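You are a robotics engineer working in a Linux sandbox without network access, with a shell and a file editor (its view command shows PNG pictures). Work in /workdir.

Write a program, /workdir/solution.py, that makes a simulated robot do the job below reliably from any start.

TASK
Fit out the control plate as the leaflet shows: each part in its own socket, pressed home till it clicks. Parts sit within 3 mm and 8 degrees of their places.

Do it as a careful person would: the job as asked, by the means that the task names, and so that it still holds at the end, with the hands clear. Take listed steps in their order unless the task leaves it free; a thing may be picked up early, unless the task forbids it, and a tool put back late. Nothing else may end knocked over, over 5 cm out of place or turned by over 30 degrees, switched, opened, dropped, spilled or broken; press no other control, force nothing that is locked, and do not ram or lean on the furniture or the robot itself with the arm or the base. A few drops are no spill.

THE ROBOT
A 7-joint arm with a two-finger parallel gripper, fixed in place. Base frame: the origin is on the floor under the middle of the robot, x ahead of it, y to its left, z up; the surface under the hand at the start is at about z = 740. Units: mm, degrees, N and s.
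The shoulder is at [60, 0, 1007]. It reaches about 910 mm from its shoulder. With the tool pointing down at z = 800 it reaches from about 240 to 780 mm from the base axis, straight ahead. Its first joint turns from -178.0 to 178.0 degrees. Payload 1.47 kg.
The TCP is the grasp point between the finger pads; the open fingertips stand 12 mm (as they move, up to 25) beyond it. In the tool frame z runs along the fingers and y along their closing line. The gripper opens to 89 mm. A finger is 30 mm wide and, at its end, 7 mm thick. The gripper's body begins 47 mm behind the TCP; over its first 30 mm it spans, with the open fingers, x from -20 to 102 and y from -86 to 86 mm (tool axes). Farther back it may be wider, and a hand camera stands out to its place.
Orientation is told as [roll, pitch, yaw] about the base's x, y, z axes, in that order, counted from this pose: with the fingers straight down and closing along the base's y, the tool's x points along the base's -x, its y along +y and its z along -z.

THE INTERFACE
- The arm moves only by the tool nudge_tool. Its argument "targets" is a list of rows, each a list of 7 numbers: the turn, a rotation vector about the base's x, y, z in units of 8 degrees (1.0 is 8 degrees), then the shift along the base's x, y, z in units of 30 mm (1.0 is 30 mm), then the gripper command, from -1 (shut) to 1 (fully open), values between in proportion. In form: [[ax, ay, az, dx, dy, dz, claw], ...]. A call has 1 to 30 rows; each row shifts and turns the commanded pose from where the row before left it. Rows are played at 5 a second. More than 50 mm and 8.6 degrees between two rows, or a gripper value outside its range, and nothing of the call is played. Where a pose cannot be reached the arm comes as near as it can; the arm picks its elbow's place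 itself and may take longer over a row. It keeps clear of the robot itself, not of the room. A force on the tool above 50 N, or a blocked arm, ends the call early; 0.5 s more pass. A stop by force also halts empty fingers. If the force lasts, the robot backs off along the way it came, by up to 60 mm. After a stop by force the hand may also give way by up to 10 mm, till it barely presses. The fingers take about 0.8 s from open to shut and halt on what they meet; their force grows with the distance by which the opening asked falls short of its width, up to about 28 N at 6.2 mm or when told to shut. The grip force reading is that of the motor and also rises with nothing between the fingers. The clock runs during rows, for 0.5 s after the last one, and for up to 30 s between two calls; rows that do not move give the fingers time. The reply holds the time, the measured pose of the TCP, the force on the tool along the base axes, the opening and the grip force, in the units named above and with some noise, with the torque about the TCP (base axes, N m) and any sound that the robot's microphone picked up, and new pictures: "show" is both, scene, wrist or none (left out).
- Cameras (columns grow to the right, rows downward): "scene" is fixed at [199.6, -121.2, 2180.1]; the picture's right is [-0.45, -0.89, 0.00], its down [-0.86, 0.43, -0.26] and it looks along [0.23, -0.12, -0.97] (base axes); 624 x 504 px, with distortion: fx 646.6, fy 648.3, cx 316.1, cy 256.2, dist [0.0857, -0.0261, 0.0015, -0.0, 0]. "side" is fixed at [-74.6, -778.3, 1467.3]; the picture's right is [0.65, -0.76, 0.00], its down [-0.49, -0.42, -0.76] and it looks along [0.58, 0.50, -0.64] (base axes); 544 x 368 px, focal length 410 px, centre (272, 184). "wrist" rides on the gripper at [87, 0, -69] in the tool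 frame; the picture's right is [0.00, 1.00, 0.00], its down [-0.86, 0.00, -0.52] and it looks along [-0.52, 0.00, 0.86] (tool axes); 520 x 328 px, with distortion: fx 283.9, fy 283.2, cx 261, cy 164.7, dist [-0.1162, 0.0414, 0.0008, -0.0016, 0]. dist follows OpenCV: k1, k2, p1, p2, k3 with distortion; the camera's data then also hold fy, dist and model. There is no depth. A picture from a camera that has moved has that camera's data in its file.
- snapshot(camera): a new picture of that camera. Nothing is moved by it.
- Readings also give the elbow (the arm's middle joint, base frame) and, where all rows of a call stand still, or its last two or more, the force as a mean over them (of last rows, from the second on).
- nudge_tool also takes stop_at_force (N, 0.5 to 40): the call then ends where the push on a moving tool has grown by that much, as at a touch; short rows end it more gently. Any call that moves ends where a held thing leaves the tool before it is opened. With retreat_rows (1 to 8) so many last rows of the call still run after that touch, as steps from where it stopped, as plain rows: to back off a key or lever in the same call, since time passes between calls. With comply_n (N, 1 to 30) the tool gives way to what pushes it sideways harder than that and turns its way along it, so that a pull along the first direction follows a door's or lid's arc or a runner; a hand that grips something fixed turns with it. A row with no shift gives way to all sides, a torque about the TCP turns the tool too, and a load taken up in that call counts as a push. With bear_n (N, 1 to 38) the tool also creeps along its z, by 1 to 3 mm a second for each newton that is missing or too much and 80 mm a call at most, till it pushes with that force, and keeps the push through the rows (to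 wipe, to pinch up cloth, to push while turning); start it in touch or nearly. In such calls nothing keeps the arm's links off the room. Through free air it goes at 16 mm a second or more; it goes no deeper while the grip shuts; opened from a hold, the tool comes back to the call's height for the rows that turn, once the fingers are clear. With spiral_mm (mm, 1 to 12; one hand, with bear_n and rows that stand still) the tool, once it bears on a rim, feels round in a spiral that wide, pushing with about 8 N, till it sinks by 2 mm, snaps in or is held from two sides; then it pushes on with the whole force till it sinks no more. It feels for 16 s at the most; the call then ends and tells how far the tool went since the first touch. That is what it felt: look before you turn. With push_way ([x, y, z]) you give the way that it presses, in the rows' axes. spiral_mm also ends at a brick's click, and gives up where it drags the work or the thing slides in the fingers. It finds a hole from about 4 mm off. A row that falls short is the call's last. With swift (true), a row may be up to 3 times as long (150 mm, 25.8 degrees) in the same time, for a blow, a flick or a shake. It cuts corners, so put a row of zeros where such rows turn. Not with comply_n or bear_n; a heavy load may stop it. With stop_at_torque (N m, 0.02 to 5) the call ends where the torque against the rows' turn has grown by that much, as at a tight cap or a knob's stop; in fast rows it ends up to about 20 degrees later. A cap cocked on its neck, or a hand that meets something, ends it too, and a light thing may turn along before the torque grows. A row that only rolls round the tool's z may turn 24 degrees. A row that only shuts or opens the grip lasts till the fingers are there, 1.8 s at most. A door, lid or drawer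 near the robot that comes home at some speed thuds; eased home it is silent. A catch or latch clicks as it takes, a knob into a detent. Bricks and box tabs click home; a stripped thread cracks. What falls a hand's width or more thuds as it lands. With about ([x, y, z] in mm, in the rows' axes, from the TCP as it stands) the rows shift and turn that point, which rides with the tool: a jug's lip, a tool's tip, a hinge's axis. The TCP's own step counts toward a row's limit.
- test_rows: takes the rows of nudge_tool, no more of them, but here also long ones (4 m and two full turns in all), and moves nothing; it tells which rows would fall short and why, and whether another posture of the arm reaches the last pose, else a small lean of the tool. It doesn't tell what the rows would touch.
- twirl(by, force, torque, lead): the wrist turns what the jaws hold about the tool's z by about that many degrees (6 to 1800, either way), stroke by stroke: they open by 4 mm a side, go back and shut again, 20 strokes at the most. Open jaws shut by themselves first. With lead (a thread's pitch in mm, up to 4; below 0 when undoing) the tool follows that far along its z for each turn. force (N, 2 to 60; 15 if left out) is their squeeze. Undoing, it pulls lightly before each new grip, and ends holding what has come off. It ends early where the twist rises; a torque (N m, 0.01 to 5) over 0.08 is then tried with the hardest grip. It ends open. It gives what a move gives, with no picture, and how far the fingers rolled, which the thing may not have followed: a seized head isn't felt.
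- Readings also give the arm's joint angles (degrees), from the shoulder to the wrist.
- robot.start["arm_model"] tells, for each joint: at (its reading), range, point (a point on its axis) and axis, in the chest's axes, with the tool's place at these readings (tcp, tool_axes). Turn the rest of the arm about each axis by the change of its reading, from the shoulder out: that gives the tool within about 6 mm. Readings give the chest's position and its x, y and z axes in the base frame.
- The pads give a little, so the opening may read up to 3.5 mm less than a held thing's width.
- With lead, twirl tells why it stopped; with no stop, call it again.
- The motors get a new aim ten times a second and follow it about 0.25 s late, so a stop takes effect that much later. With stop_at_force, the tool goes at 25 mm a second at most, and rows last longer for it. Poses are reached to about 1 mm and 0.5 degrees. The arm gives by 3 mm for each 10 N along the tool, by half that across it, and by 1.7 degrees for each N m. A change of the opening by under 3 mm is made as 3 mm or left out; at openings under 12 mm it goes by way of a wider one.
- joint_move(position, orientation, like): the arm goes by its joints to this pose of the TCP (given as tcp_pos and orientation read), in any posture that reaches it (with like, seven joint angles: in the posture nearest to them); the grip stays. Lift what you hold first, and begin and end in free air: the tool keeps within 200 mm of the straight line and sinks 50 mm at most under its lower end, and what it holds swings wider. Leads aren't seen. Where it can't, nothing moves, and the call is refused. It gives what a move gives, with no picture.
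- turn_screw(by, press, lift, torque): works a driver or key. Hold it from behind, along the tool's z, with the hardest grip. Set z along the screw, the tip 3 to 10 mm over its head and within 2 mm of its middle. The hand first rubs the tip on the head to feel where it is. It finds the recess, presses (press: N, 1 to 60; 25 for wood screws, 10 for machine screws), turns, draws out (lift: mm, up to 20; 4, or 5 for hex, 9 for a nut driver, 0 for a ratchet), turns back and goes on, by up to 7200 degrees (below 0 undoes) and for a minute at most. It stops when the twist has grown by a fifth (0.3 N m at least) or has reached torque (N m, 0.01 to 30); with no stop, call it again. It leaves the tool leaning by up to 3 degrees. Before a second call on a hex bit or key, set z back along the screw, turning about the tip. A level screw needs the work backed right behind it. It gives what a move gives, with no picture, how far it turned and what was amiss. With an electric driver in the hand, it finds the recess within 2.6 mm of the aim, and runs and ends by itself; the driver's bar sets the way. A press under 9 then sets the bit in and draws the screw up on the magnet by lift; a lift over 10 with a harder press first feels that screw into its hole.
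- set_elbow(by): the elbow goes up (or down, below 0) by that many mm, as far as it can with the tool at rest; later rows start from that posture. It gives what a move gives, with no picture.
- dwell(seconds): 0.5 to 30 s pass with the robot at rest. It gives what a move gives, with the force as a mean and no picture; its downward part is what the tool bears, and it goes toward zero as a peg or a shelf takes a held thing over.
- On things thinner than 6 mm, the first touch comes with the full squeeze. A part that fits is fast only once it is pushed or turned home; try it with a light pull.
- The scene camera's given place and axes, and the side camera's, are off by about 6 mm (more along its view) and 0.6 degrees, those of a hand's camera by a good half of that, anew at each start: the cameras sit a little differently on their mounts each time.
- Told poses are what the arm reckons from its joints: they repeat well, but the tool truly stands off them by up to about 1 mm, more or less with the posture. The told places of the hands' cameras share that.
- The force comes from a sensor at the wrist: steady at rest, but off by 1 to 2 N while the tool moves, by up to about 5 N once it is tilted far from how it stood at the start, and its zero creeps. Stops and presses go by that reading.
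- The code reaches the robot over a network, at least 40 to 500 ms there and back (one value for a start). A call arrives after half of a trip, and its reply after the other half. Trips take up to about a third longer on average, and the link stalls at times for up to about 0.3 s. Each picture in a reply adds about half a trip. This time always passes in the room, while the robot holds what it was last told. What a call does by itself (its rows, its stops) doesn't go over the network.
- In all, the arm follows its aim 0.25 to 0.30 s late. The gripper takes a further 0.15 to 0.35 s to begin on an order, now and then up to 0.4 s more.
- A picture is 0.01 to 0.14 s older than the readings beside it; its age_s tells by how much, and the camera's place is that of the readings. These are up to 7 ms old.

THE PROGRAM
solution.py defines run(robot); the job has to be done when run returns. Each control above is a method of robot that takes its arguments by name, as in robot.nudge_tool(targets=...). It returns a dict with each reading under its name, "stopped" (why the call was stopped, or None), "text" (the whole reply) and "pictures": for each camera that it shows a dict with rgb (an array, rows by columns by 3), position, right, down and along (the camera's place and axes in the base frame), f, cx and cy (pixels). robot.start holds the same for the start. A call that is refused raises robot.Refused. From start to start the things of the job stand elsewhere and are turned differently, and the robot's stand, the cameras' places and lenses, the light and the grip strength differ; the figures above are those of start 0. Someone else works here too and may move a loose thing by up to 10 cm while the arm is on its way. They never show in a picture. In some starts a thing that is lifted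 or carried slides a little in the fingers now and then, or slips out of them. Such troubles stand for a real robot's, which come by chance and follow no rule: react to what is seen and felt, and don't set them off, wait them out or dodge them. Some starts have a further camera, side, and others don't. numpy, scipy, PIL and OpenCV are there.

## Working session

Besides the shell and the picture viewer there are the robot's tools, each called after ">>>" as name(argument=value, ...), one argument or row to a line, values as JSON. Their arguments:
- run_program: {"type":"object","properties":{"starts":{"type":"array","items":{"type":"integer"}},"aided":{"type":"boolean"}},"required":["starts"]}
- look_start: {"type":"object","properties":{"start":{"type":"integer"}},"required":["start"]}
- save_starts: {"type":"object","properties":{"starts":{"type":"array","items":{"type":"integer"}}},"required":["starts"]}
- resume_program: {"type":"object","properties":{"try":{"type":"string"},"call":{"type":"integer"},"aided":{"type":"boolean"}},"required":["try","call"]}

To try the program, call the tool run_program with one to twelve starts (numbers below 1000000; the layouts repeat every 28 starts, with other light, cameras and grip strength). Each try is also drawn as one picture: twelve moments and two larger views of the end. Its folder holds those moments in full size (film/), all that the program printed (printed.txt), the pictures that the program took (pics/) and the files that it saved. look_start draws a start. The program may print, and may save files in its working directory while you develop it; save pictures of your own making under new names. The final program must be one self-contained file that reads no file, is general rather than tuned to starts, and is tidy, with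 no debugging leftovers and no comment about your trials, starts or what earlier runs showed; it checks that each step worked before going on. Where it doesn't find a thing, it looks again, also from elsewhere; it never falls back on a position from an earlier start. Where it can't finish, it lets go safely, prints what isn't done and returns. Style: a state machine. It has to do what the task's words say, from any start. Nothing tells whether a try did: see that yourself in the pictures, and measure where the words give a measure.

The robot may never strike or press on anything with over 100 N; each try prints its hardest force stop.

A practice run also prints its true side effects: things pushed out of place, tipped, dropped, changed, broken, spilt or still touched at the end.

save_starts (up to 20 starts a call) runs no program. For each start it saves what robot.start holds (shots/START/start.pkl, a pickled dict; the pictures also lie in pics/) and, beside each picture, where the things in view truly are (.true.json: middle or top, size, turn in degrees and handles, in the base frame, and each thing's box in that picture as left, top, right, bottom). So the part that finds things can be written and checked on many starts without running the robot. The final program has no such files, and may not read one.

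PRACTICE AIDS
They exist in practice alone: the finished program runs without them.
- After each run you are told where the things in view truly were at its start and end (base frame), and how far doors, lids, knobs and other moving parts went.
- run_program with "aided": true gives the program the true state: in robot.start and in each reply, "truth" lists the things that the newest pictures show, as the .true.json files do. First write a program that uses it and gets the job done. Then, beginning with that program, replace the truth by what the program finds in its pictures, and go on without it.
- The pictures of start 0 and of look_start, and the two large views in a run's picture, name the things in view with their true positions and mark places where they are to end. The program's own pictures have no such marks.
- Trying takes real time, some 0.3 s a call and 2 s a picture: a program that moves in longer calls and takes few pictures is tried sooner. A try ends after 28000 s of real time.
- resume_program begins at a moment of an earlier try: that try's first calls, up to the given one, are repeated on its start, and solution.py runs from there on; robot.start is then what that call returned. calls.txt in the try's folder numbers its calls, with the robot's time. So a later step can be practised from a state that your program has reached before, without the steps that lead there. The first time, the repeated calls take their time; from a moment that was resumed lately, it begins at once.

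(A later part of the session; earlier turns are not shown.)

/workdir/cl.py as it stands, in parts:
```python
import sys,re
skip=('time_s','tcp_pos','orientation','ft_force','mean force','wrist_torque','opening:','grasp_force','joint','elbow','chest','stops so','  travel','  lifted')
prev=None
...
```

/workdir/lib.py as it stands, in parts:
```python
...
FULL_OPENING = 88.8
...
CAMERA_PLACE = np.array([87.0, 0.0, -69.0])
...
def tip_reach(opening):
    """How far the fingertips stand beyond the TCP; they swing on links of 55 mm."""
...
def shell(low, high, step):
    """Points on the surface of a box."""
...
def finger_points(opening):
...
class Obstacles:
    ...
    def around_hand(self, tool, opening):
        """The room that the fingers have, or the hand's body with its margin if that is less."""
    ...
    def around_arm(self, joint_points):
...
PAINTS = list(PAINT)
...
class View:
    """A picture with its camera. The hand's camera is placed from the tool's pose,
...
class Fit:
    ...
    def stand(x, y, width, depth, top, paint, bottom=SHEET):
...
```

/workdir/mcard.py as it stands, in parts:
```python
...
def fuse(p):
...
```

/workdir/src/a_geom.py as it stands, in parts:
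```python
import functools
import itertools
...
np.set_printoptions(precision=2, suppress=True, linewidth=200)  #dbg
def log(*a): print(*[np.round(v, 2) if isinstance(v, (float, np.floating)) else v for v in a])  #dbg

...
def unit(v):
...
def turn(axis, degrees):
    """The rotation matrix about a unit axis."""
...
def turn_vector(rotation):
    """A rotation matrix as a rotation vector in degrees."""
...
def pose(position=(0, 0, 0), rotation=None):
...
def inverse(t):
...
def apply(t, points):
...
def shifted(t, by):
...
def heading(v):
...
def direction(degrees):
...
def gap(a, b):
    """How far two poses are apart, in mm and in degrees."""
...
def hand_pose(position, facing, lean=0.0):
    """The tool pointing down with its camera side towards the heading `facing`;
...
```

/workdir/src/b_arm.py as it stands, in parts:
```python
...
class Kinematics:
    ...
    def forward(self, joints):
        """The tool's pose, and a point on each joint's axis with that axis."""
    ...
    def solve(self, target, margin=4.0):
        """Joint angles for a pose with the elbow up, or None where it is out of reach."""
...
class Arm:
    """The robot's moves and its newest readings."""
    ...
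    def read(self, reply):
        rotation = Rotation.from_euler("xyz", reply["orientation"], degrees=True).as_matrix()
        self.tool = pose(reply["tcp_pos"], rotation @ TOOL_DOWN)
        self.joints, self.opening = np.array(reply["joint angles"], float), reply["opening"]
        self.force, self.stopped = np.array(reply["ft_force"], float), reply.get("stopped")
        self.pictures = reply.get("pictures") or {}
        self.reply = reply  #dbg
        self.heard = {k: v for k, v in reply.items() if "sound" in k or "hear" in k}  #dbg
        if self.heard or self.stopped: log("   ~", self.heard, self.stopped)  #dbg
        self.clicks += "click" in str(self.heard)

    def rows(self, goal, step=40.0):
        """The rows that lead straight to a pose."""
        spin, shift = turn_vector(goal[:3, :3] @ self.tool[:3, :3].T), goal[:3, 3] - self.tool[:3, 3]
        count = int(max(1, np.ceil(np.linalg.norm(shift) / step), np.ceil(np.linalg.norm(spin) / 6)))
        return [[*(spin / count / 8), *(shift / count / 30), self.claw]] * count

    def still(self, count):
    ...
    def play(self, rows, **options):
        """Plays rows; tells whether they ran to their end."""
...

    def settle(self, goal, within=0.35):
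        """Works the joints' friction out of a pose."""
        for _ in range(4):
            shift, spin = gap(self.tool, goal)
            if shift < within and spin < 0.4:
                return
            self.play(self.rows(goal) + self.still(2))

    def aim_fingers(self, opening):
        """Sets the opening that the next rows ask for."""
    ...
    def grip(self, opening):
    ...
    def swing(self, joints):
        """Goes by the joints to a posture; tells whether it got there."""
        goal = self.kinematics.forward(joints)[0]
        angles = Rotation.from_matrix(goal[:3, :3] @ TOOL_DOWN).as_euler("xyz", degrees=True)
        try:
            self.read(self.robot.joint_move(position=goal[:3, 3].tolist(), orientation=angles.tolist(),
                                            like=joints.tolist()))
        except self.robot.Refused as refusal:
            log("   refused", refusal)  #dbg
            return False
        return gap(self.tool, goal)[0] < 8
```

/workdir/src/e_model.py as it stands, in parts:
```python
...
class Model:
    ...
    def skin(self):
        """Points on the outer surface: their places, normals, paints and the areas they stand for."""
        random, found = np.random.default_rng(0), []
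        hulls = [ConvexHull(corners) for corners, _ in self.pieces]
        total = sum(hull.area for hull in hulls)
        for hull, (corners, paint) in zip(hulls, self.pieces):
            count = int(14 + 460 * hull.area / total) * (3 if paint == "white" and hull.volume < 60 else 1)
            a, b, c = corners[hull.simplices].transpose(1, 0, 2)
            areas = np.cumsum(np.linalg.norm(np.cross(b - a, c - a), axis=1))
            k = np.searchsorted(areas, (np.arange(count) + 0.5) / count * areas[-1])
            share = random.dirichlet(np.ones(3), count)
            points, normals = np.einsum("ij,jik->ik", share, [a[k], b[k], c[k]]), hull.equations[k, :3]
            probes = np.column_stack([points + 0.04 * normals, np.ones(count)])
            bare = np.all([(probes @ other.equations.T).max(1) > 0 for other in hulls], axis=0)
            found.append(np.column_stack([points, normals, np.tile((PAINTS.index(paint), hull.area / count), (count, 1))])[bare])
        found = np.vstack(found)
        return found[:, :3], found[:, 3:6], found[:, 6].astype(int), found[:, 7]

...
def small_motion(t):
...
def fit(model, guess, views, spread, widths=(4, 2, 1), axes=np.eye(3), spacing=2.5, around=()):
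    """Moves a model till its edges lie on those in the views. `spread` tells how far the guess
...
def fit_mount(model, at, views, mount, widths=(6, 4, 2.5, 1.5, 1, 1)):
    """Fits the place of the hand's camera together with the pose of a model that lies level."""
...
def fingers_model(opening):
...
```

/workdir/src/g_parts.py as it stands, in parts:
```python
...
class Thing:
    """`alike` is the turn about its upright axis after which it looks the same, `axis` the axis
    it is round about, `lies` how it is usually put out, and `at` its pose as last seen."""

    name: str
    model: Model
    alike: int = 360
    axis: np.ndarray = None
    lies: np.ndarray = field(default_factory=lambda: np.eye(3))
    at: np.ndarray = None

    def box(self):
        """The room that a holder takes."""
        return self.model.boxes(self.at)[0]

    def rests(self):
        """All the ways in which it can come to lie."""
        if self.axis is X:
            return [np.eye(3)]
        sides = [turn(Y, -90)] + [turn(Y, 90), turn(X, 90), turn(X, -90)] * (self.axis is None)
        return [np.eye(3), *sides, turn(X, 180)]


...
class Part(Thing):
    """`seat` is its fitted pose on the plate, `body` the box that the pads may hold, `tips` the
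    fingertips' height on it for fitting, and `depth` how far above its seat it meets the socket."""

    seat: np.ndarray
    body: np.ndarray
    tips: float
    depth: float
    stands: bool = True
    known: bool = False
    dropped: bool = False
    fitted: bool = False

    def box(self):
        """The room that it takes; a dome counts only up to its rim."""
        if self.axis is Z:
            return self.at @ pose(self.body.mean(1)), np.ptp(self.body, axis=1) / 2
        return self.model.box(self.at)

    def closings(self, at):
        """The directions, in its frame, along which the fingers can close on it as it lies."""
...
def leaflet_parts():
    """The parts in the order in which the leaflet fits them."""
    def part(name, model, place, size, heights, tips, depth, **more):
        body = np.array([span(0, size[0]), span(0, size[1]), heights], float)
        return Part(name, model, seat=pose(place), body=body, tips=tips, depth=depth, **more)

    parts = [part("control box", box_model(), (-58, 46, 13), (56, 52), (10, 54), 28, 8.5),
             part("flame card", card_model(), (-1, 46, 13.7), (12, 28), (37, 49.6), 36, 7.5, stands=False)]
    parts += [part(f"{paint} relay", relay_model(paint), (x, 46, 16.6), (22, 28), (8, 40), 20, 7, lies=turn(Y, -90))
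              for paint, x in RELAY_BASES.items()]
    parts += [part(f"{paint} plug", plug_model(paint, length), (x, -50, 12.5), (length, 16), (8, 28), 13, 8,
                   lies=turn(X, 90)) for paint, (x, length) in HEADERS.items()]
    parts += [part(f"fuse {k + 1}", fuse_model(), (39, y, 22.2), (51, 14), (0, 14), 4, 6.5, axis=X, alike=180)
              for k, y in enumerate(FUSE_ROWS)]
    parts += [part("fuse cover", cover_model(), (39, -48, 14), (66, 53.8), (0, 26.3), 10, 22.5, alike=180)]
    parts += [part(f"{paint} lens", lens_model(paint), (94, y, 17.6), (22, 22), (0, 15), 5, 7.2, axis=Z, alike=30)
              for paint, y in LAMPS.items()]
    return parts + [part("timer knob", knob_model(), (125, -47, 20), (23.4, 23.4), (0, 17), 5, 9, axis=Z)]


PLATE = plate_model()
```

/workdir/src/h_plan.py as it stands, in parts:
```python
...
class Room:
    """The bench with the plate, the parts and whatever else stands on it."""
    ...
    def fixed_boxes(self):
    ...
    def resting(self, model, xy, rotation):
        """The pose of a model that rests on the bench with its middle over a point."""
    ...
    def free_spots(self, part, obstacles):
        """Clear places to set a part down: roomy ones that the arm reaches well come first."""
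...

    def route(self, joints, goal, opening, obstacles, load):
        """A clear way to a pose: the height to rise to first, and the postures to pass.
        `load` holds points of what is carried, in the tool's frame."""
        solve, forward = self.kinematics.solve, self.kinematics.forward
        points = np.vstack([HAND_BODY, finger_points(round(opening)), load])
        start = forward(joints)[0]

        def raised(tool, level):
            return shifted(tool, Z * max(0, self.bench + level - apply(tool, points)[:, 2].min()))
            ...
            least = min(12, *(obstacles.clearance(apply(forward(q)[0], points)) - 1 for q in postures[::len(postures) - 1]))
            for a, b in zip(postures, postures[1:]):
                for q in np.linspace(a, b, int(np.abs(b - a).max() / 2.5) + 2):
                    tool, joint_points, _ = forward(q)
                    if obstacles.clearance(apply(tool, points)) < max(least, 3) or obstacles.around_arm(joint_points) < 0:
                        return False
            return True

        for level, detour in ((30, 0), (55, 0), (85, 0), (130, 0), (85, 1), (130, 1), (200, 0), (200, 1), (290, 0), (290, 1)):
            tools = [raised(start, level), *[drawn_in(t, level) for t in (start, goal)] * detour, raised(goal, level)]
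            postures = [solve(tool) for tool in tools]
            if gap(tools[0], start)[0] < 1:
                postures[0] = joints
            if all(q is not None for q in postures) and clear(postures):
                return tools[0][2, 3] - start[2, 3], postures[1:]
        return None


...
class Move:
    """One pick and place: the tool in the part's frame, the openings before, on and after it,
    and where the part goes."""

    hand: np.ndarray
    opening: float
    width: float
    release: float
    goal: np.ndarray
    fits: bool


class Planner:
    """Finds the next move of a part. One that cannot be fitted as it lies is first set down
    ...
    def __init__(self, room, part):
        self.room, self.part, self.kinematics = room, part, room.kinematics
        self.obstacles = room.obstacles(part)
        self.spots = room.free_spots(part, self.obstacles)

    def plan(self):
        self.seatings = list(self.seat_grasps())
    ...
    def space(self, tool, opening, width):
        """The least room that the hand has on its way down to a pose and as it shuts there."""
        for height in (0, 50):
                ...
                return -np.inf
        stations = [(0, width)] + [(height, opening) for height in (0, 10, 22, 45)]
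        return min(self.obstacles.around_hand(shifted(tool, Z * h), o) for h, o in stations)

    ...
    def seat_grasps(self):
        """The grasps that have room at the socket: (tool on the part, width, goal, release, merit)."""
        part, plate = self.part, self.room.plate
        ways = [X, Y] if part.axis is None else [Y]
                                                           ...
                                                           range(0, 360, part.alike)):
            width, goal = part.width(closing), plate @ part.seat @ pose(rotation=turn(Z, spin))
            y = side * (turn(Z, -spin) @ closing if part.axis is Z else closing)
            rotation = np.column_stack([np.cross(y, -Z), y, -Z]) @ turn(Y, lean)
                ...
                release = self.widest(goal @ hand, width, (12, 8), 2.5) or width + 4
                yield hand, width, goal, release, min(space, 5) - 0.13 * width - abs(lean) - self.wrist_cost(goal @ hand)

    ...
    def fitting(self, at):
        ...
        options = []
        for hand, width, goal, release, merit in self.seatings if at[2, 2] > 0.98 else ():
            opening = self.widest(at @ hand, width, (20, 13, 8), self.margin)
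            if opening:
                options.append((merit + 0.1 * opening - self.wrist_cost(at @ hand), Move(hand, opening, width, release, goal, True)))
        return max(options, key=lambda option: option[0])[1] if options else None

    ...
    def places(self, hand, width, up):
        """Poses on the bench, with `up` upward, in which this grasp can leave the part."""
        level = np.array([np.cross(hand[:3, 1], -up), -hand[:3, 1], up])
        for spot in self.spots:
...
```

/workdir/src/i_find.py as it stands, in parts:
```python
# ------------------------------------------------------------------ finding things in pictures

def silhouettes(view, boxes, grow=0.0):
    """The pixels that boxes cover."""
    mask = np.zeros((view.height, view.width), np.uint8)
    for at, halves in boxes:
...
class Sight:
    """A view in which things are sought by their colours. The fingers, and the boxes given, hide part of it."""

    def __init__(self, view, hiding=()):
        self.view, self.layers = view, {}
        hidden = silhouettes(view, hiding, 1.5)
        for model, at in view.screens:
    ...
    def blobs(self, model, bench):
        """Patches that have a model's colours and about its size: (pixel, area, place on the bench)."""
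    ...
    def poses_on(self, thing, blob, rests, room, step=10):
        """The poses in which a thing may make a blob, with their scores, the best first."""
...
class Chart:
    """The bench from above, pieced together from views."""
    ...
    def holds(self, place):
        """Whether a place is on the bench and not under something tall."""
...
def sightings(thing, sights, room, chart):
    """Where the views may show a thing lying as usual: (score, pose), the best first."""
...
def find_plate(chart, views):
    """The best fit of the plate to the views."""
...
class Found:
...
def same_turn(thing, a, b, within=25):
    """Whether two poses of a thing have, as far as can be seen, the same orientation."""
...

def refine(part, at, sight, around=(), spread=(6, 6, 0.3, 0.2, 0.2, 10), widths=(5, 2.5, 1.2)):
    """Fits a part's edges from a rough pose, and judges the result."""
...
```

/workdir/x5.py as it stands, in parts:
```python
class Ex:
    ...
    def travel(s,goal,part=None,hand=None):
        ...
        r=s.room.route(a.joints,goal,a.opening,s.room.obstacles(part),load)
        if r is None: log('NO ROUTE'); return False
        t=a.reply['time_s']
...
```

View /tmp/m.png

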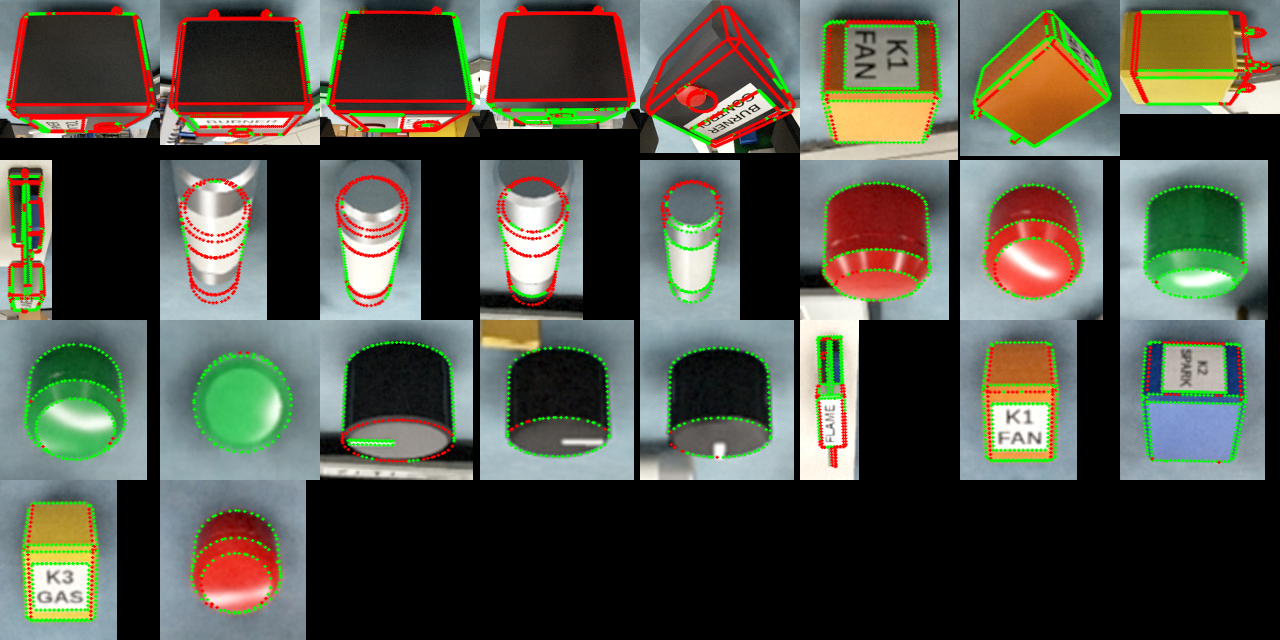

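```bash
cd /workdir && python3 - <<'E'
s=open('src/e_model.py').read()
s=s.replace('''            count = int(14 + 460 * hull.area / total) * (3 if paint == "white" and hull.volume < 60 else 1)
''','''            area = hull.area * (5 if paint == "white" and hull.volume < 10 else 1)
            count = int(14 + 460 * area / total)
''').replace("(PAINTS.index(paint), hull.area / count)","(PAINTS.index(paint), area / count)")
s=s.replace('''the areas they stand for."""''','''the areas they stand for.
        A small white mark counts for more than its area."""''')
open('src/e_model.py','w').write(s)

s=open('src/i_find.py').read()
a=s.index('def refine(')
s=s[:a]+'''def colour_scores(model, poses, sights):
    return np.mean([sight.score(model, poses) for sight in sights], axis=0)


def varied(thing, at, shifts, turns):
    """Poses made by shifting a thing and turning it about its middle."""
    middle = apply(at, thing.model.middle)
    return [pose(middle + shift, spin) @ pose(-middle) @ at for shift in shifts for spin in turns]


def nearby(thing, at):
    shifts = [(dx, dy, 0) for dx in range(-8, 9, 4) for dy in range(-8, 9, 4)]
    return varied(thing, at, shifts, [turn(Z, spin) for spin in (0, -8, 8)])


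def refine(part, at, sights, spread=ON_BENCH, axes=np.eye(3), around=(), widths=(5, 2.5, 1.2)):
    """Fits a part's edges from a rough pose, and judges the result."""
    views = [sight.view for sight in sights]
    found = fit(part.model, at, views, spread, widths, axes, 1.8, around)
    if part.axis is Z and part.alike == 360 and spread is ON_BENCH and at[2, 2] > 0.9:
        turned = [found.pose @ pose(rotation=turn(Z, spin)) for spin in range(0, 360, 4)]
        found = fit(part.model, turned[colour_scores(part.model, turned, sights).argmax()], views, spread, (2, 1.2, 1),
                    axes, 1.2, around)
    return Found(found.pose, found.support, colour_scores(part.model, [found.pose], sights)[0])


def distinct(part, guesses, options, count, apart=6, turned=25):
    """Adds to the guesses the best of the scored options that differ from them."""
    options = sorted(options, key=lambda option: -option[0])
    for score, at in options:
        if len(guesses) >= count or score < max(0.2, options[0][0] - 0.2):
            break
        middle = apply(at, part.model.middle)
        if not any(np.linalg.norm(apply(other, part.model.middle) - middle) < apart and same_turn(part, at, other, turned)
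                   for other in guesses):
            guesses.append(at)
    return guesses


def locate(part, sights, room, reach):
    """The best pose for a part on the bench within reach of where it was, with a liking for the expected one."""
    close = nearby(part, part.at)
    guesses = [close[colour_scores(part.model, close, sights).argmax()]]
    if not part.stands:
        guesses.append(guesses[0] @ pose(rotation=turn(Z, 180)))
    rests = [rest for rest in part.rests() if part.stands or abs(rest[2, 2]) < 0.5]
    options = [option for sight in sights for blob in sight.blobs(part.model, room.bench)
               if np.linalg.norm(blob[2][:2] - part.at[:2, 3]) < reach for option in sight.poses_on(part, blob, rests, room)]

    def liking(found):
        usual = found.pose[2, :3] @ part.lies[2] > 0.9 and not part.dropped
        expected = part.known and same_turn(part, found.pose, part.at)
        return found.merit + 0.07 * usual + 0.12 * expected - 0.04 * (found.pose[2, 2] < -0.9)

    results = sorted((refine(part, at, sights) for at in distinct(part, guesses, options, 12)), key=liking, reverse=True)
    locate.results = results  #dbg
    return results[0]


def locate_in_hand(part, at, sight, room):
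    """The pose of a held part, which may have slid along the pads or turned between them."""
    axes = sight.view.tool[:3, :3]
    shifts = [axes @ (dx, 0, dz) for dx in range(-12, 13, 3) for dz in range(-9, 16, 3)]
    poses = varied(part, at, shifts, [turn(axes[:, 1], pitch) for pitch in range(-32, 33, 8)])
    guesses = distinct(part, [at], list(zip(sight.score(part.model, poses), poses)), 7, 4, 10)
    results = [refine(part, guess, [sight], (2.5, 0.3, 2, 0.5, 4, 0.5), axes, [(PLATE, room.plate)], (4, 2.5, 1.5, 1))
               for guess in guesses]
    return max(results, key=lambda found: found.merit + 0.4 * found.support - 0.012 * min(sum(gap(found.pose, at)), 10))


def notice_moves(room, sight, chart, without):
    """Updates the things that a view shows elsewhere than they were; tells whether there were any."""
    loose = [thing for thing in room.known(without) if not getattr(thing, "fitted", False) and getattr(thing, "stands", True)]
    unseen = [thing for thing in loose if sight.score(thing.model, nearby(thing, thing.at)).max() < 0.35]
    rest = Sight(sight.view, room.fixed_boxes() + [thing.box() for thing in room.known() if thing not in unseen], 5)
    moved = False
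    for thing in unseen:
        for score, at in sightings(thing, [rest], room, chart)[:1]:
            if score > 0.62 and np.linalg.norm(at[:2, 3] - thing.at[:2, 3]) < 140:
                log("  noticed", thing.name, at[:3, 3] - thing.at[:3, 3], score)  #dbg
                thing.at, thing.known, moved = at, False, True
    return moved
'''
s=s.replace('''# ------------------------------------------------------------------ finding things in pictures
''','''# ------------------------------------------------------------------ finding things in pictures

ON_BENCH = (6, 6, 0.3, 0.2, 0.2, 10)

''')
s=s.replace("def __init__(self, view, hiding=()):","def __init__(self, view, hiding=(), grow=1.5):").replace("silhouettes(view, hiding, 1.5)","silhouettes(view, hiding, grow)")
open('src/i_find.py','w').write(s)

s=open('src/g_parts.py').read()
s=s.replace("    at: np.ndarray = None\n","    at: np.ndarray = None\n    known: bool = False\n    stands: bool = True\n    fitted: bool = False\n")
s=s.replace("    stands: bool = True\n    known: bool = False\n    dropped: bool = False\n    fitted: bool = False\n","    dropped: bool = False\n    setbacks: int = 0\n")
s=s.replace('''`lies` how it is usually put out, and `at` its pose as last seen."""''','''`lies` how it is usually put out, `at` its pose as last seen, and `known`
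    whether that was from close by. The card alone does not stand by itself."""''')
open('src/g_parts.py','w').write(s)
s=open('src/i_find.py').read()
s=s.replace('''if not getattr(thing, "fitted", False) and getattr(thing, "stands", True)]''','''if thing.stands and not thing.fitted]''')
open('src/i_find.py','w').write(s)

s=open('src/b_arm.py').read()
a=s.index('        self.reply = reply  #dbg'); b=s.index('    def rows(')
s=s[:a]+'''        self.clicks += any(sound in str(reply.get("heard")) for sound in ("snap", "click"))
        self.reply = reply  #dbg
        if reply.get("heard") or self.stopped and "as was asked" not in self.stopped: log("   ~", reply["time_s"], reply.get("heard"), (self.stopped or "")[:60], self.tool[:3, 3])  #dbg

'''+s[b:]
s=s.replace('''    def rows(self, goal, step=40.0):
        """The rows that lead straight to a pose."""
        spin, shift = turn_vector(goal[:3, :3] @ self.tool[:3, :3].T), goal[:3, 3] - self.tool[:3, 3]
''','''    def rows(self, goal, step=40.0, start=None):
        """The rows that lead straight to a pose."""
        start = self.tool if start is None else start
        spin, shift = turn_vector(goal[:3, :3] @ start[:3, :3].T), goal[:3, 3] - start[:3, 3]
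''')
s=s.replace('''    def settle(self''','''    def rise(self, height, step=12.0):
        return self.move(shifted(self.tool, Z * height), step)

    def feel(self, goal, step, force):
        """Moves till the force has grown by so much; tells whether that happened on the way."""
        return not self.play(self.rows(goal, step), stop_at_force=force)

    def ease(self):
        """Takes a downward push back."""
        self.play(self.still(2))
        for _ in range(3):
            if self.force[2] > 4:
                self.rise(0.3 * self.force[2], 3)

    def settle(self''')
a=s.index('        except self.robot.Refused')
s=s[:a]+'''        except self.robot.Refused:
            log("   swing by rows")  #dbg
            steps = int(np.abs(joints - self.joints).max() / 4) + 2
            way = [self.tool] + [self.kinematics.forward(q)[0] for q in np.linspace(self.joints, joints, steps)[1:]]
            self.play([row for a, b in zip(way, way[1:]) for row in self.rows(b, 30, a)] + self.still(1))
        return not self.stopped and gap(self.tool, goal)[0] < 10
'''
open('src/b_arm.py','w').write(s)

s=open('src/h_plan.py').read()
s=s.replace('''        for level, detour in ((30, 0), (55, 0), (85, 0), (130, 0), (85, 1), (130, 1), (200, 0), (200, 1), (290, 0), (290, 1)):
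''','''        ways = [(25, 0), (40, 0), (55, 0), (70, 0)] * bool(len(load))
        for level, detour in ways + [(85, 0), (130, 0), (85, 1), (130, 1), (200, 0), (200, 1), (290, 0), (290, 1)]:
''')
s=s.replace('''    def route(self''','''    def viewpoint(self, target, distance, facing, leans):
        """A pose from which the hand's camera sees a point clear of the fingers, as near
        as can be to this facing and to the first of the leans."""
        obstacles = self.obstacles()
        options = itertools.product(enumerate(leans), range(-165, 181, 15))
        for (_, lean), spin in sorted(options, key=lambda option: 40 * option[0][0] + abs(option[1])):
            tool = hand_pose(target, facing + spin, lean)
            tool = shifted(tool, -tool[:3, :3] @ (CAMERA_PLACE + distance * turn(Y, -23) @ Z))
            joints = self.kinematics.solve(tool, 8.0)
            if (joints is not None and tool[2, 3] > self.bench + 85 and obstacles.around_hand(tool, FULL_OPENING) > 10
                    and obstacles.around_arm(self.kinematics.forward(joints)[1]) > 5):
                return tool
        return None

    def route(self''')
s=s.replace('''    and where the part goes."""''','''    and where the part goes: on the plate if it `fits`, else in the base frame."""''')
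s=s.replace('''            width, goal = part.width(closing), plate @ part.seat @ pose(rotation=turn(Z, spin))
''','''            seat = part.seat @ pose(rotation=turn(Z, spin))
            width, goal = part.width(closing), plate @ seat
''').replace("yield hand, width, goal, release, min(space","yield hand, width, seat, release, min(space").replace("(tool on the part, width, goal, release, merit)","(tool on the part, width, seat, release, merit)")
s=s.replace("for hand, width, goal, release, merit in self.seatings","for hand, width, seat, release, merit in self.seatings").replace("Move(hand, opening, width, release, goal, True)","Move(hand, opening, width, release, seat, True)")
s=s.replace('''        self.spots = room.free_spots(part, self.obstacles)
''','''        self.spots = room.free_spots(part, self.obstacles)
        self.margin, self.seatings = 2.5, []
''')
s=s.replace('''        stations = [(0, width)]''','''        if apply(tool, finger_points(round(width)))[:, 2].min() < self.room.bench + 0.3:
            return -np.inf
        stations = [(0, width)]''')
s+='''
    def way_down(self, hand, width):
        """A move that sets a held part down on any face, upright if it can be."""
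        for up in (Z, X, -X, Y, -Y, -Z):
            if abs(up @ hand[:3, 1]) < 0.2 and (self.part.stands or abs(up[2]) < 0.5):
                for goal, release in self.places(hand, width, up):
                    return Move(hand, release, width, release, goal, False)
        return None
'''
s=s.replace("level = np.array([np.cross(hand[:3, 1], -up), -hand[:3, 1], up])","across = unit(up * (up @ hand[:3, 1]) - hand[:3, 1])\n        level = np.array([np.cross(across, up), across, up])")
open('src/h_plan.py','w').write(s)
E
cat > src/z_main.py <<'E'
# ------------------------------------------------------------------ the job

class State(enum.Enum):
    SURVEY = enum.auto()
    CALIBRATE = enum.auto()
    CHOOSE = enum.auto()
    FIND = enum.auto()
    SEARCH = enum.auto()
    PLAN = enum.auto()
    APPROACH = enum.auto()
    GRASP = enum.auto()
    CARRY = enum.auto()
    SET_DOWN = enum.auto()
    INSERT = enum.auto()
    CHECK = enum.auto()
    PRESS = enum.auto()
    LOST = enum.auto()
    INSPECT = enum.auto()
    DONE = enum.auto()


MOST_SETBACKS = 10
HOVER = 50.0


class Job:
    """The state machine. Each state is the method of its name, and returns the next state."""

    def __init__(self, robot):
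        self.arm = Arm(robot)
        self.room = Room(self.arm.kinematics)
        self.mount, self.bench_colour, self.calibrated = np.eye(4), None, False
        self.chart, self.overviews, self.surveys, self.inspections = None, [], 0, 0
        self.part, self.move, self.hand = None, None, None
        self.searches, self.misses, self.presses, self.clicks = 0, 0, 0, 0

    def run(self):
        state = State.SURVEY
        try:
            while state is not State.DONE:
                log(int(self.arm.reply["time_s"]), state.name, self.part.name if self.part else "")  #dbg
                state = getattr(self, state.name.lower())()
        finally:
            self.finish()

    # -------------------------------------------------------------- looking and travelling

    def view(self, tag="", show="wrist"):
        arm = self.arm
        arm.play(arm.still(2), show=show)
        view = View(arm.pictures["wrist"], arm.tool, self.mount, self.bench_colour)
        view.screens = [(fingers_model(arm.opening), arm.tool)]
        self.bench_colour = view.bench if self.bench_colour is None else self.bench_colour
        self.dump(tag)  #dbg
        return view
    def dump(self, tag):  #dbg
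        for camera, p in self.arm.pictures.items():  #dbg
            self.shots = getattr(self, "shots", 0) + 1  #dbg
            state = [(t.name, t.at, t.known, t.fitted, getattr(t, "dropped", 0)) for t in self.room.holders + self.room.parts]  #dbg
            name = f"v{self.shots:03d}_{tag}_{self.part.name if self.part else camera}.pkl".replace(" ", "-")  #dbg
            pickle.dump(dict(p, tool=self.arm.tool if camera == "wrist" else None, opening=self.arm.opening, tag=tag, truth=self.arm.reply.get("truth"), mount=self.mount, plate=self.room.plate, state=state, colour=self.bench_colour, hand=self.hand, part=self.part and self.part.name, fixtures=self.room.fixtures, spots=self.room.spots, q=self.arm.joints), open(name, "wb"))  #dbg

    def sight(self, tag=""):
        """A new view in which the plate and the other things are masked."""
        others = [thing.box() for thing in self.room.known(self.part) if thing.known and not thing.fitted]
        return Sight(self.view(tag), self.room.fixed_boxes() + others)

    def holding(self):
        return self.hand is not None and abs(self.arm.opening - self.move.width) < 4

    def travel(self, goal):
        """Goes round and over things to a pose; tells whether it got there with what it holds."""
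        arm, load, carried = self.arm, np.zeros((0, 3)), None
        if self.hand is not None:
            carried = self.part
            load = apply(inverse(self.hand), shell(carried.model.low, carried.model.high, 9))
        elif arm.opening < 80 and arm.tool[2, 3] > self.room.bench + 100:
            arm.grip(FULL_OPENING)
        if gap(arm.tool, goal)[0] > 12 or gap(arm.tool, goal)[1] > 12:
            route = self.room.route(arm.joints, goal, arm.opening, self.room.obstacles(carried), load)
            if route is None: log("   NO ROUTE")  #dbg
            if route is None or (route[0] > 1 and not arm.rise(route[0], 25)) or not all(map(arm.swing, route[1])):
                return False
        return arm.move(goal, 25) and (carried is None or self.holding())

    def look_at(self, target, distance, facing=None, leans=(10, 25, 40, 55)):
        facing = heading(target - self.arm.kinematics.shoulder) if facing is None else facing
        tool = self.room.viewpoint(target, distance, facing, leans)
        return tool is not None and self.travel(tool)

    def setback(self, state, why):
        """Goes on with a state after something went amiss, unless this part has had too many tries."""
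        print(f"{self.part.name}: {why}")
        self.part.setbacks += 1
        if self.part.setbacks < MOST_SETBACKS:
            return state
        self.let_go()
        return State.CHOOSE

    def let_go(self):
        """Leaves a held part on the bench, as gently as can be."""
        arm, room = self.arm, self.room
        if self.holding():
            planner = Planner(room, self.part)
            move = planner.way_down(self.hand, self.move.width)
            if move:
                self.travel(shifted(move.goal @ self.hand, Z * 8))
            arm.feel(shifted(arm.tool, Z * (room.bench + 15 - arm.tool[2, 3])), 3, 4)
            self.part.at, self.part.dropped = arm.tool @ inverse(self.hand), True
            arm.grip(arm.opening + 12)
            arm.rise(HOVER)
        self.hand = None

    # -------------------------------------------------------------- taking stock

    def survey(self):
        """Looks the bench over from high above, and finds the plate and the parts."""
        arm, room = self.arm, self.room
        self.surveys += 1
        if arm.tool[2, 3] < room.bench + 250 and room.plate is not None:
            self.travel(hand_pose((400, 0, room.bench + 340), 0, 20))
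        self.overviews, offset = [], 11 * (self.surveys % 3 - 1)
        for k, (azimuth, reach, lean) in enumerate(((-66, 580, 33), (-22, 580, 33), (22, 580, 33), (66, 580, 33),
                                                    (30, 390, 20), (-30, 390, 20))):
            place = arm.kinematics.shoulder * (1, 1, 0) + reach * direction(azimuth + offset) + (room.bench + 360) * Z
            arm.swing(arm.kinematics.solve(hand_pose(place, azimuth + offset, lean)))
            self.overviews.append(self.view("survey", "both" if k in (0, 3) else "wrist"))
            if "scene" in arm.pictures:
                self.overviews.append(View(arm.pictures["scene"]))
        self.chart = Chart([Sight(view) for view in self.overviews], room.bench)
        found = find_plate(self.chart, [view for view in self.overviews if view.tool is not None])
        log("   plate", found.pose[:3, 3], heading(found.pose[:3, 0]), found.support)  #dbg
        if found.support < 0.35:
            print("the plate is not found")
            return State.SURVEY if self.surveys < 3 else State.DONE
        if self.calibrated and gap(found.pose, room.plate) < (4, 0):
            self.take_stock()
            return State.FIND if self.part.at is not None else self.setback(State.SEARCH, "not seen")
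        room.plate = found.pose
        self.take_stock()
        return State.CALIBRATE

    def take_stock(self):
        room = self.room
        for view in self.overviews:
            if view.tool is not None:
                view.pose = view.told @ self.mount
            else:
                seen = fit(PLATE, room.plate, [view], (15, 15, 0.1, 0.01, 0.01, 0.7), (7, 4, 2, 1)).pose
                view.pose = room.plate @ inverse(seen) @ view.pose
        for part in room.parts:
            if part.fitted:
                part.at = room.plate @ part.seat
        loose = [thing for thing in room.holders + room.parts if not thing.fitted and (thing is not self.part or self.hand is None)]
        before = [(thing.at, thing.known) for thing in loose]
        for thing in loose:
            thing.at, thing.known = None, False
        self.chart = Chart([Sight(view) for view in self.overviews], room.bench)
        take_stock(room, self.overviews, self.chart)
        for thing, (at, known) in zip(loose, before):
            if known and thing.at is not None and gap(thing.at, at)[0] < 8:
                thing.at, thing.known = at, True
        log("   stock", *[f"{t.name}:{getattr(t, 'score', 0):.2f}" for t in loose if t.at is not None and getattr(t, "score", 0) < 0.7], *[t.name + ":MISSING" for t in loose if t.at is None])  #dbg

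    def calibrate(self):
        """Measures the plate's pose and the hand camera's place from views all round the plate."""
        room, views = self.room, []
        outward = heading(room.plate[:3, 3] - self.arm.kinematics.shoulder)
        for facing, lean in ((0, 20), (75, 15), (150, -10), (0, -10), (-75, 15), (-150, -10)):
            if self.look_at(room.plate[:3, 3], 245, outward + facing, (lean, lean + 15, lean + 30)):
                views.append(self.view("plate"))
        mount, found = fit_mount(PLATE, room.plate, views, self.mount) if len(views) > 2 else (None, None)
        if found is not None: log("   calib", len(views), small_motion(mount) * [1, 1, 1, 57.3, 57.3, 57.3], found.pose[:3, 3], heading(found.pose[:3, 0]), found.support)  #dbg
        if found is None or found.support < (0.35 if self.calibrated else 0.55):
            print("the plate could not be measured")
            return State.SURVEY if self.surveys < 6 else State.DONE
        room.plate, room.bench = found.pose, found.pose[2, 3]
        self.mount, self.calibrated = mount, True
        self.take_stock()
        return State.CARRY if self.hand is not None else State.CHOOSE

    # -------------------------------------------------------------- fetching a part

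    def choose(self):
        """Takes up the next part of the leaflet. The cover does not go over a missing fuse."""
        fuses_in = all(part.fitted for part in self.room.parts if part.axis is X)
        todo = [part for part in self.room.parts if not part.fitted and part.setbacks < MOST_SETBACKS
                and (fuses_in or part.name != "fuse cover")]
        if not todo:
            return State.INSPECT
        self.part, self.searches, self.misses, self.presses = todo[0], 0, 0, 0
        return State.FIND if self.part.at is not None else State.SURVEY

    def find(self):
        """Looks at the part from above, and from its keyed side too unless it lies as it was put out."""
        part, room = self.part, self.room
        if not self.look_at(apply(part.at, part.model.middle), 240):
            return self.setback(State.SEARCH, "cannot be looked at")
        sights = [self.sight("find")]
        found = locate(part, sights, room, 150)
        if found.convincing and (part.dropped or not part.stands):
            key = found.pose[:3, 0] if abs(found.pose[2, 2]) > 0.7 else -found.pose[:3, 2]
            if self.look_at(apply(found.pose, part.model.middle), 200, heading(key), (-15, 0, 20, 45)):
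                part.at, part.known = found.pose, False
                found = locate(part, sights + [self.sight("key")], room, 40)
        self.report(found)  #dbg
        if not found.convincing:
            return self.setback(State.SEARCH, "not where it was")
        part.at, part.known = found.pose, True
        notice_moves(room, sights[0], self.chart, part)
        return State.PLAN
    def report(self, found):  #dbg
        m = self.part.model.middle; rival = [r.merit for r in locate.results if not same_turn(self.part, r.pose, found.pose)]  #dbg
        log("   found", apply(found.pose, m) - apply(self.part.at, m), gap(found.pose, self.part.at)[1], "up", found.pose[2, :3].round(), found.support, found.colour, "rival", max(rival, default=0) - found.merit)  #dbg

    def search(self):
        """Looks round the place where the part was, and then over the whole bench."""
        part, room = self.part, self.room
        self.searches += 1
        if part.at is None or self.searches % 2 == 0:
            return State.SURVEY
        middle = apply(part.at, part.model.middle)
        outward = heading(middle - self.arm.kinematics.shoulder)
        for facing in (60, -60):
            if self.look_at(middle, 330, outward + facing, (20, 35, 50)):
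                found = locate(part, [self.sight("search")], room, 350)
                self.report(found)  #dbg
                if found.convincing:
                    part.at, part.known = found.pose, False
                    return State.FIND
        return State.SEARCH

    def plan(self):
        self.move = Planner(self.room, self.part).plan()
        if self.move is None:
            return self.setback(State.SURVEY, "no way to take it")
        lean = lambda t: round(heading([-t[2, 2], t[2, 0]])); m = self.move  #dbg
        log("   move", self.part.at[:3, 3].round(), lean(self.part.at @ m.hand), m.opening, m.width, m.release, "fit" if m.fits else (lean(m.goal @ m.hand), m.goal[:2, 3].round()))  #dbg
        return State.APPROACH

    def approach(self):
        """Goes over the part, and makes sure of its pose from there."""
        part, room, move = self.part, self.room, self.move
        obstacles = room.obstacles(part)
        hovers = [shifted(part.at @ move.hand, Z * (HOVER + more)) for more in (0, 20, 45)]
        hover = next((tool for tool in hovers if obstacles.around_hand(tool, FULL_OPENING) > 6), hovers[0])
        if not self.travel(hover):
            return self.setback(State.FIND, "not reached")
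        if self.arm.opening < 80:
            self.arm.grip(FULL_OPENING)
        sight = self.sight("approach")
        found = locate(part, [sight], room, 130)
        self.report(found)  #dbg
        if not found.convincing or not same_turn(part, found.pose, part.at) or gap(found.pose, part.at)[0] > 25:
            part.at, part.known = found.pose if found.convincing else part.at, False
            return self.setback(State.FIND, "has moved")
        turned = min((found.pose @ pose(rotation=turn(Z, spin)) for spin in range(0, 360, part.alike)),
                     key=lambda at: gap(at, part.at)[1])
        if part.alike < 90 and part.at[2, 2] > 0.9:
            turned[:3, :3] = part.at[:3, :3]
        shift, spin = gap(turned, part.at)
        part.at = turned
        moved = notice_moves(room, sight, self.chart, part)
        return self.setback(State.PLAN, "things have shifted") if moved or shift > 5 or spin > 10 else State.GRASP

    def grasp(self):
        arm, part, move = self.arm, self.part, self.move
        tool = part.at @ move.hand
        arm.aim_fingers(move.opening)
        arm.play(arm.rows(shifted(tool, Z * 42), 8) + arm.still(3))
        if arm.feel(shifted(tool, Z * 8), 5, 7) or arm.feel(tool, 2, 6) and arm.tool[2, 3] > tool[2, 3] + 2:
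            arm.rise(HOVER)
            return self.setback(State.FIND, "the fingers met something")
        arm.settle(tool, 0.6)
        arm.grip(0)
        log("   grip", arm.tool[:3, 3] - tool[:3, 3], arm.opening, arm.reply["grasp_force"], arm.force)  #dbg
        if abs(arm.opening - move.width) > 3:
            arm.grip(move.opening)
            arm.rise(HOVER)
            part.known = False
            return self.setback(State.FIND, "not gripped as meant")
        slip = apply(inverse(tool), arm.tool[:3, 3]) * (1, 0, 1)
        self.hand = move.hand @ pose(slip)
        self.lifted = arm.reply["time_s"]  #dbg
        return State.CARRY if arm.rise(14, 5) and self.holding() else State.LOST

    def goal(self):
        return self.room.plate @ self.move.goal if self.move.fits else self.move.goal

    def carry(self):
        """Takes the part over its goal, and sees how it sits in the fingers there."""
        arm, part, room, move = self.arm, self.part, self.room, self.move
        above = Z * (part.depth + 7 if move.fits else 12)
        if not self.travel(shifted(self.goal() @ self.hand, above)):
            return self.put_back("no way to its place") if self.holding() else State.LOST
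        view = self.view("held")
        if not self.holding():
            return State.LOST
        found = locate_in_hand(part, arm.tool @ inverse(self.hand), Sight(view), room)
        log("   held", small_motion(inverse(arm.tool) @ found.pose @ self.hand) * [1, 1, 1, 57.3, 57.3, 57.3], found.support, found.colour)  #dbg
        slid = sum(gap(found.pose, arm.tool @ inverse(self.hand)))
        self.hand, part.at = inverse(found.pose) @ arm.tool, found.pose
        view.screens.append((part.model, found.pose))
        if move.fits:
            view.screens += [(other.model, other.at) for other in room.parts if other.fitted]
            plate = fit(PLATE, room.plate, [view], (1.5, 1.5, 0.6, 0.1, 0.1, 0.3), (3, 1.5, 1), spacing=3)
            log("   plate", (plate.pose @ move.goal - self.goal())[:3, 3], gap(plate.pose, room.plate)[1], plate.support, plate.points)  #dbg
            if plate.support < 0.3:
                return self.setback(State.SURVEY, "the plate is not where it was")
            self.seat = plate.pose @ move.goal
        else:
            notice_moves(room, Sight(view, room.fixed_boxes()), self.chart, part)
        entered = shifted(self.goal() @ self.hand, Z * (min(3.5, part.depth / 2) if move.fits else 0))
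        if Planner(room, part).space(entered, move.release, move.width) < (-0.7 if move.fits else 1) and part.stands:
            return self.put_back("no room for the hand")
        if slid > 9:
            return self.setback(State.CARRY, "slid in the fingers")
        return State.INSERT if move.fits else State.SET_DOWN

    def put_back(self, why):
        """Makes for a place on the bench where the part can be gripped anew."""
        move = Planner(self.room, self.part).way_down(self.hand, self.move.width)
        if move is None:
            self.let_go()
            return self.setback(State.FIND, why)
        self.move = move
        return self.setback(State.CARRY, why)

    def set_down(self):
        arm, part = self.arm, self.part
        tool = self.goal() @ self.hand
        if not arm.feel(shifted(tool, Z * 3), 3, 5):
            arm.settle(shifted(tool, Z * 3), 0.7)
            arm.feel(shifted(tool, -Z * 4), 0.7, 2.5)
        arm.ease()
        if not self.holding():
            return State.LOST
        log("   set", arm.tool[:3, 3] - tool[:3, 3], arm.force)  #dbg
        arm.grip(self.move.release)
        part.at, part.known, self.hand = self.goal(), True, None
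        arm.rise(35, 8)
        return State.PLAN

    def lost(self):
        """The part has left the fingers: lets it come to rest, and takes it to be below them."""
        arm, part = self.arm, self.part
        at = arm.tool @ inverse(self.hand)
        log("   lost after", arm.reply["time_s"] - self.lifted, "height", apply(at, part.model.hull)[:, 2].min() - self.room.bench, "from", (at - part.at)[:2, 3], "on plate", apply(inverse(self.room.plate), at[:3, 3]))  #dbg
        rest = max(part.rests(), key=lambda rest: rest[2] @ at[2, :3])
        level = turn(Z, np.degrees(Rotation.from_matrix(at[:3, :3] @ rest.T).as_rotvec()[2])) @ rest
        part.at = self.room.resting(part.model, apply(at, part.model.middle)[:2], level)
        part.known, part.dropped, self.hand = True, True, None
        arm.grip(self.move.width + 8)
        arm.rise(HOVER)
        return self.setback(State.FIND, "slipped out of the fingers")

    # -------------------------------------------------------------- fitting it

    def insert(self):
        """Pushes the held part into its socket. Where it stays on the rim, the next go feels
        round for the socket, and the one after that has a keyed part turned round."""
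        arm, part = self.arm, self.part
        tool, self.clicks = self.seat @ self.hand, arm.clicks
        ready = shifted(tool, Z * (part.depth + 2.5))
        arm.move(ready, 4)
        arm.settle(ready, 0.3)
        if not self.holding():
            return State.LOST
        log("   ready", arm.tool[:3, 3] - ready[:3, 3])  #dbg
        if self.misses % 2:
            arm.play(arm.still(10), bear_n=20, spiral_mm=2.5, push_way=[0, 0, -1])
            log("   spiral", arm.tool[:3, 3] - tool[:3, 3], arm.force, arm.stopped)  #dbg
        elif not (part.depth > 12 and arm.feel(shifted(tool, Z * 5), 2.5, 6)):
            arm.feel(shifted(arm.tool, -Z * (arm.tool[2, 3] - tool[2, 3] + 9)), 1.2, 20)
        height = arm.tool[2, 3] - tool[2, 3]
        log("   pushed", arm.tool[:3, 3] - tool[:3, 3], arm.force, arm.clicks - self.clicks)  #dbg
        if arm.clicks == self.clicks and height < part.depth - 2 and self.holding():
            arm.ease()
            arm.feel(shifted(arm.tool, -Z * 13), 1.2, 27)
            log("   again", arm.tool[:3, 3] - tool[:3, 3], arm.force, arm.clicks - self.clicks)  #dbg
        arm.ease()
        if arm.clicks == self.clicks and height >= part.depth - 2 and self.holding():
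            self.misses += 1
            arm.rise(9, 3)
            if self.misses % 2 == 0 and part.lies[2, 2] < 0.5:
                self.hand = pose(rotation=turn(Z, 180)) @ self.hand
            return self.setback(State.CARRY, "stayed on the rim of its socket")
        arm.grip(self.move.release)
        part.at, part.known, self.hand = self.seat, True, None
        arm.rise(HOVER, 8)
        return State.CHECK

    def check(self):
        """Sees whether the part that was let go of is home."""
        arm, part, room = self.arm, self.part, self.room
        arm.grip(FULL_OPENING)
        view = self.view("check")
        view.screens += [(other.model, other.at) for other in room.parts if other.fitted]
        guesses = [shifted(self.seat, Z * height) for height in (0, part.depth / 2, part.depth)]
        found = max((refine(part, at, [Sight(view)], (0.4, 0.4, 3, 1.5, 1.5, 1.5), around=[(PLATE, room.plate)],
                            widths=(3, 1.5, 1)) for at in guesses), key=lambda found: found.merit)
        height, clicked = found.pose[2, 3] - self.seat[2, 3], arm.clicks > self.clicks
        log("   seen", (found.pose - self.seat)[:3, 3], gap(found.pose, self.seat)[1], found.support, found.colour, clicked)  #dbg
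        if (clicked and (height < 2.5 or self.presses)) or (self.presses > 1 and found.convincing and height < 1.2):
            part.at, part.fitted = self.seat, True
            print(f"{part.name}: fitted")
            return State.CHOOSE
        if self.presses < 3 and (clicked or found.convincing):
            return State.PRESS
        part.dropped, self.presses = True, 0
        return self.setback(State.FIND, "did not go home")

    def press(self):
        """Presses the part home with the tips of the shut fingers."""
        arm, part = self.arm, self.part
        self.presses += 1
        back = arm.tool
        tool = hand_pose(self.seat[:3, 3] + Z * (part.model.high[2] + tip_reach(0)), heading(back[:3, 0]))
        arm.grip(0)
        arm.move(shifted(tool, Z * (part.depth + 5)), 10)
        arm.feel(shifted(tool, -Z * 16), 1.2, 18 + 6 * self.presses)
        log("   pressed", arm.tool[:3, 3] - tool[:3, 3], arm.force, arm.clicks - self.clicks)  #dbg
        arm.rise(12, 4)
        arm.move(back, 12)
        return State.CHECK

    # -------------------------------------------------------------- the end

    def inspect(self):
        """Looks the plate over for a part that has come out again."""
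        room, self.part = self.room, None
        self.inspections += 1
        sights = [Sight(self.view("inspect")) for x in (-60, 60) if self.look_at(apply(room.plate, (x, 0, 30)), 240)]
        for part in room.parts:
            if part.fitted and sights:
                colour = max(sight.score(part.model, [part.at])[0] for sight in sights)
                log("   inspect", part.name, colour)  #dbg
        return State.DONE

    def finish(self):
        """Lets go, takes the hand clear and tells how things stand."""
        if self.room.plate is not None:
            self.let_go()
            if not self.travel(hand_pose((380, 0, self.room.bench + 260), 0)):
                self.arm.rise(80)
        left = [part.name for part in self.room.parts if not part.fitted]
        print("not done: " + ", ".join(left) if left else "all parts are fitted")


def run(robot):
    Job(robot).run()
E
python3 - <<'E'
s=open('/workdir/src/a_geom.py').read()
s=s.replace("import functools","import enum\nimport functools")
s=s.replace("def log(*a): print(*[np.round(v, 2) if isinstance(v, (float, np.floating)) else v for v in a])  #dbg","def log(*a): open('log.txt', 'a').write(' '.join(' '.join(str(np.round(v, 2) if isinstance(v, (float, np.floating)) else v).split()) if k else str(v) for k, v in enumerate(a)) + '\\n')  #dbg\ndef print(*a): log('**', *a); a[0].endswith(': fitted') or __import__('builtins').print(*a)  #dbg")
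open('/workdir/src/a_geom.py','w').write(s)
s=open('/workdir/src/z_main.py').read()
s=s.replace("gap(found.pose, room.plate) < (4, 0)","np.less(gap(found.pose, room.plate), (5, 2)).all() and self.hand is None")
s=s.replace("self.part, self.move, self.hand = None, None, None","self.part, self.move, self.hand, self.seat = None, None, None, None")
open('/workdir/src/z_main.py','w').write(s)
E
python3 build.py && python3 -c "import solution"
```

```text
(no output)
```

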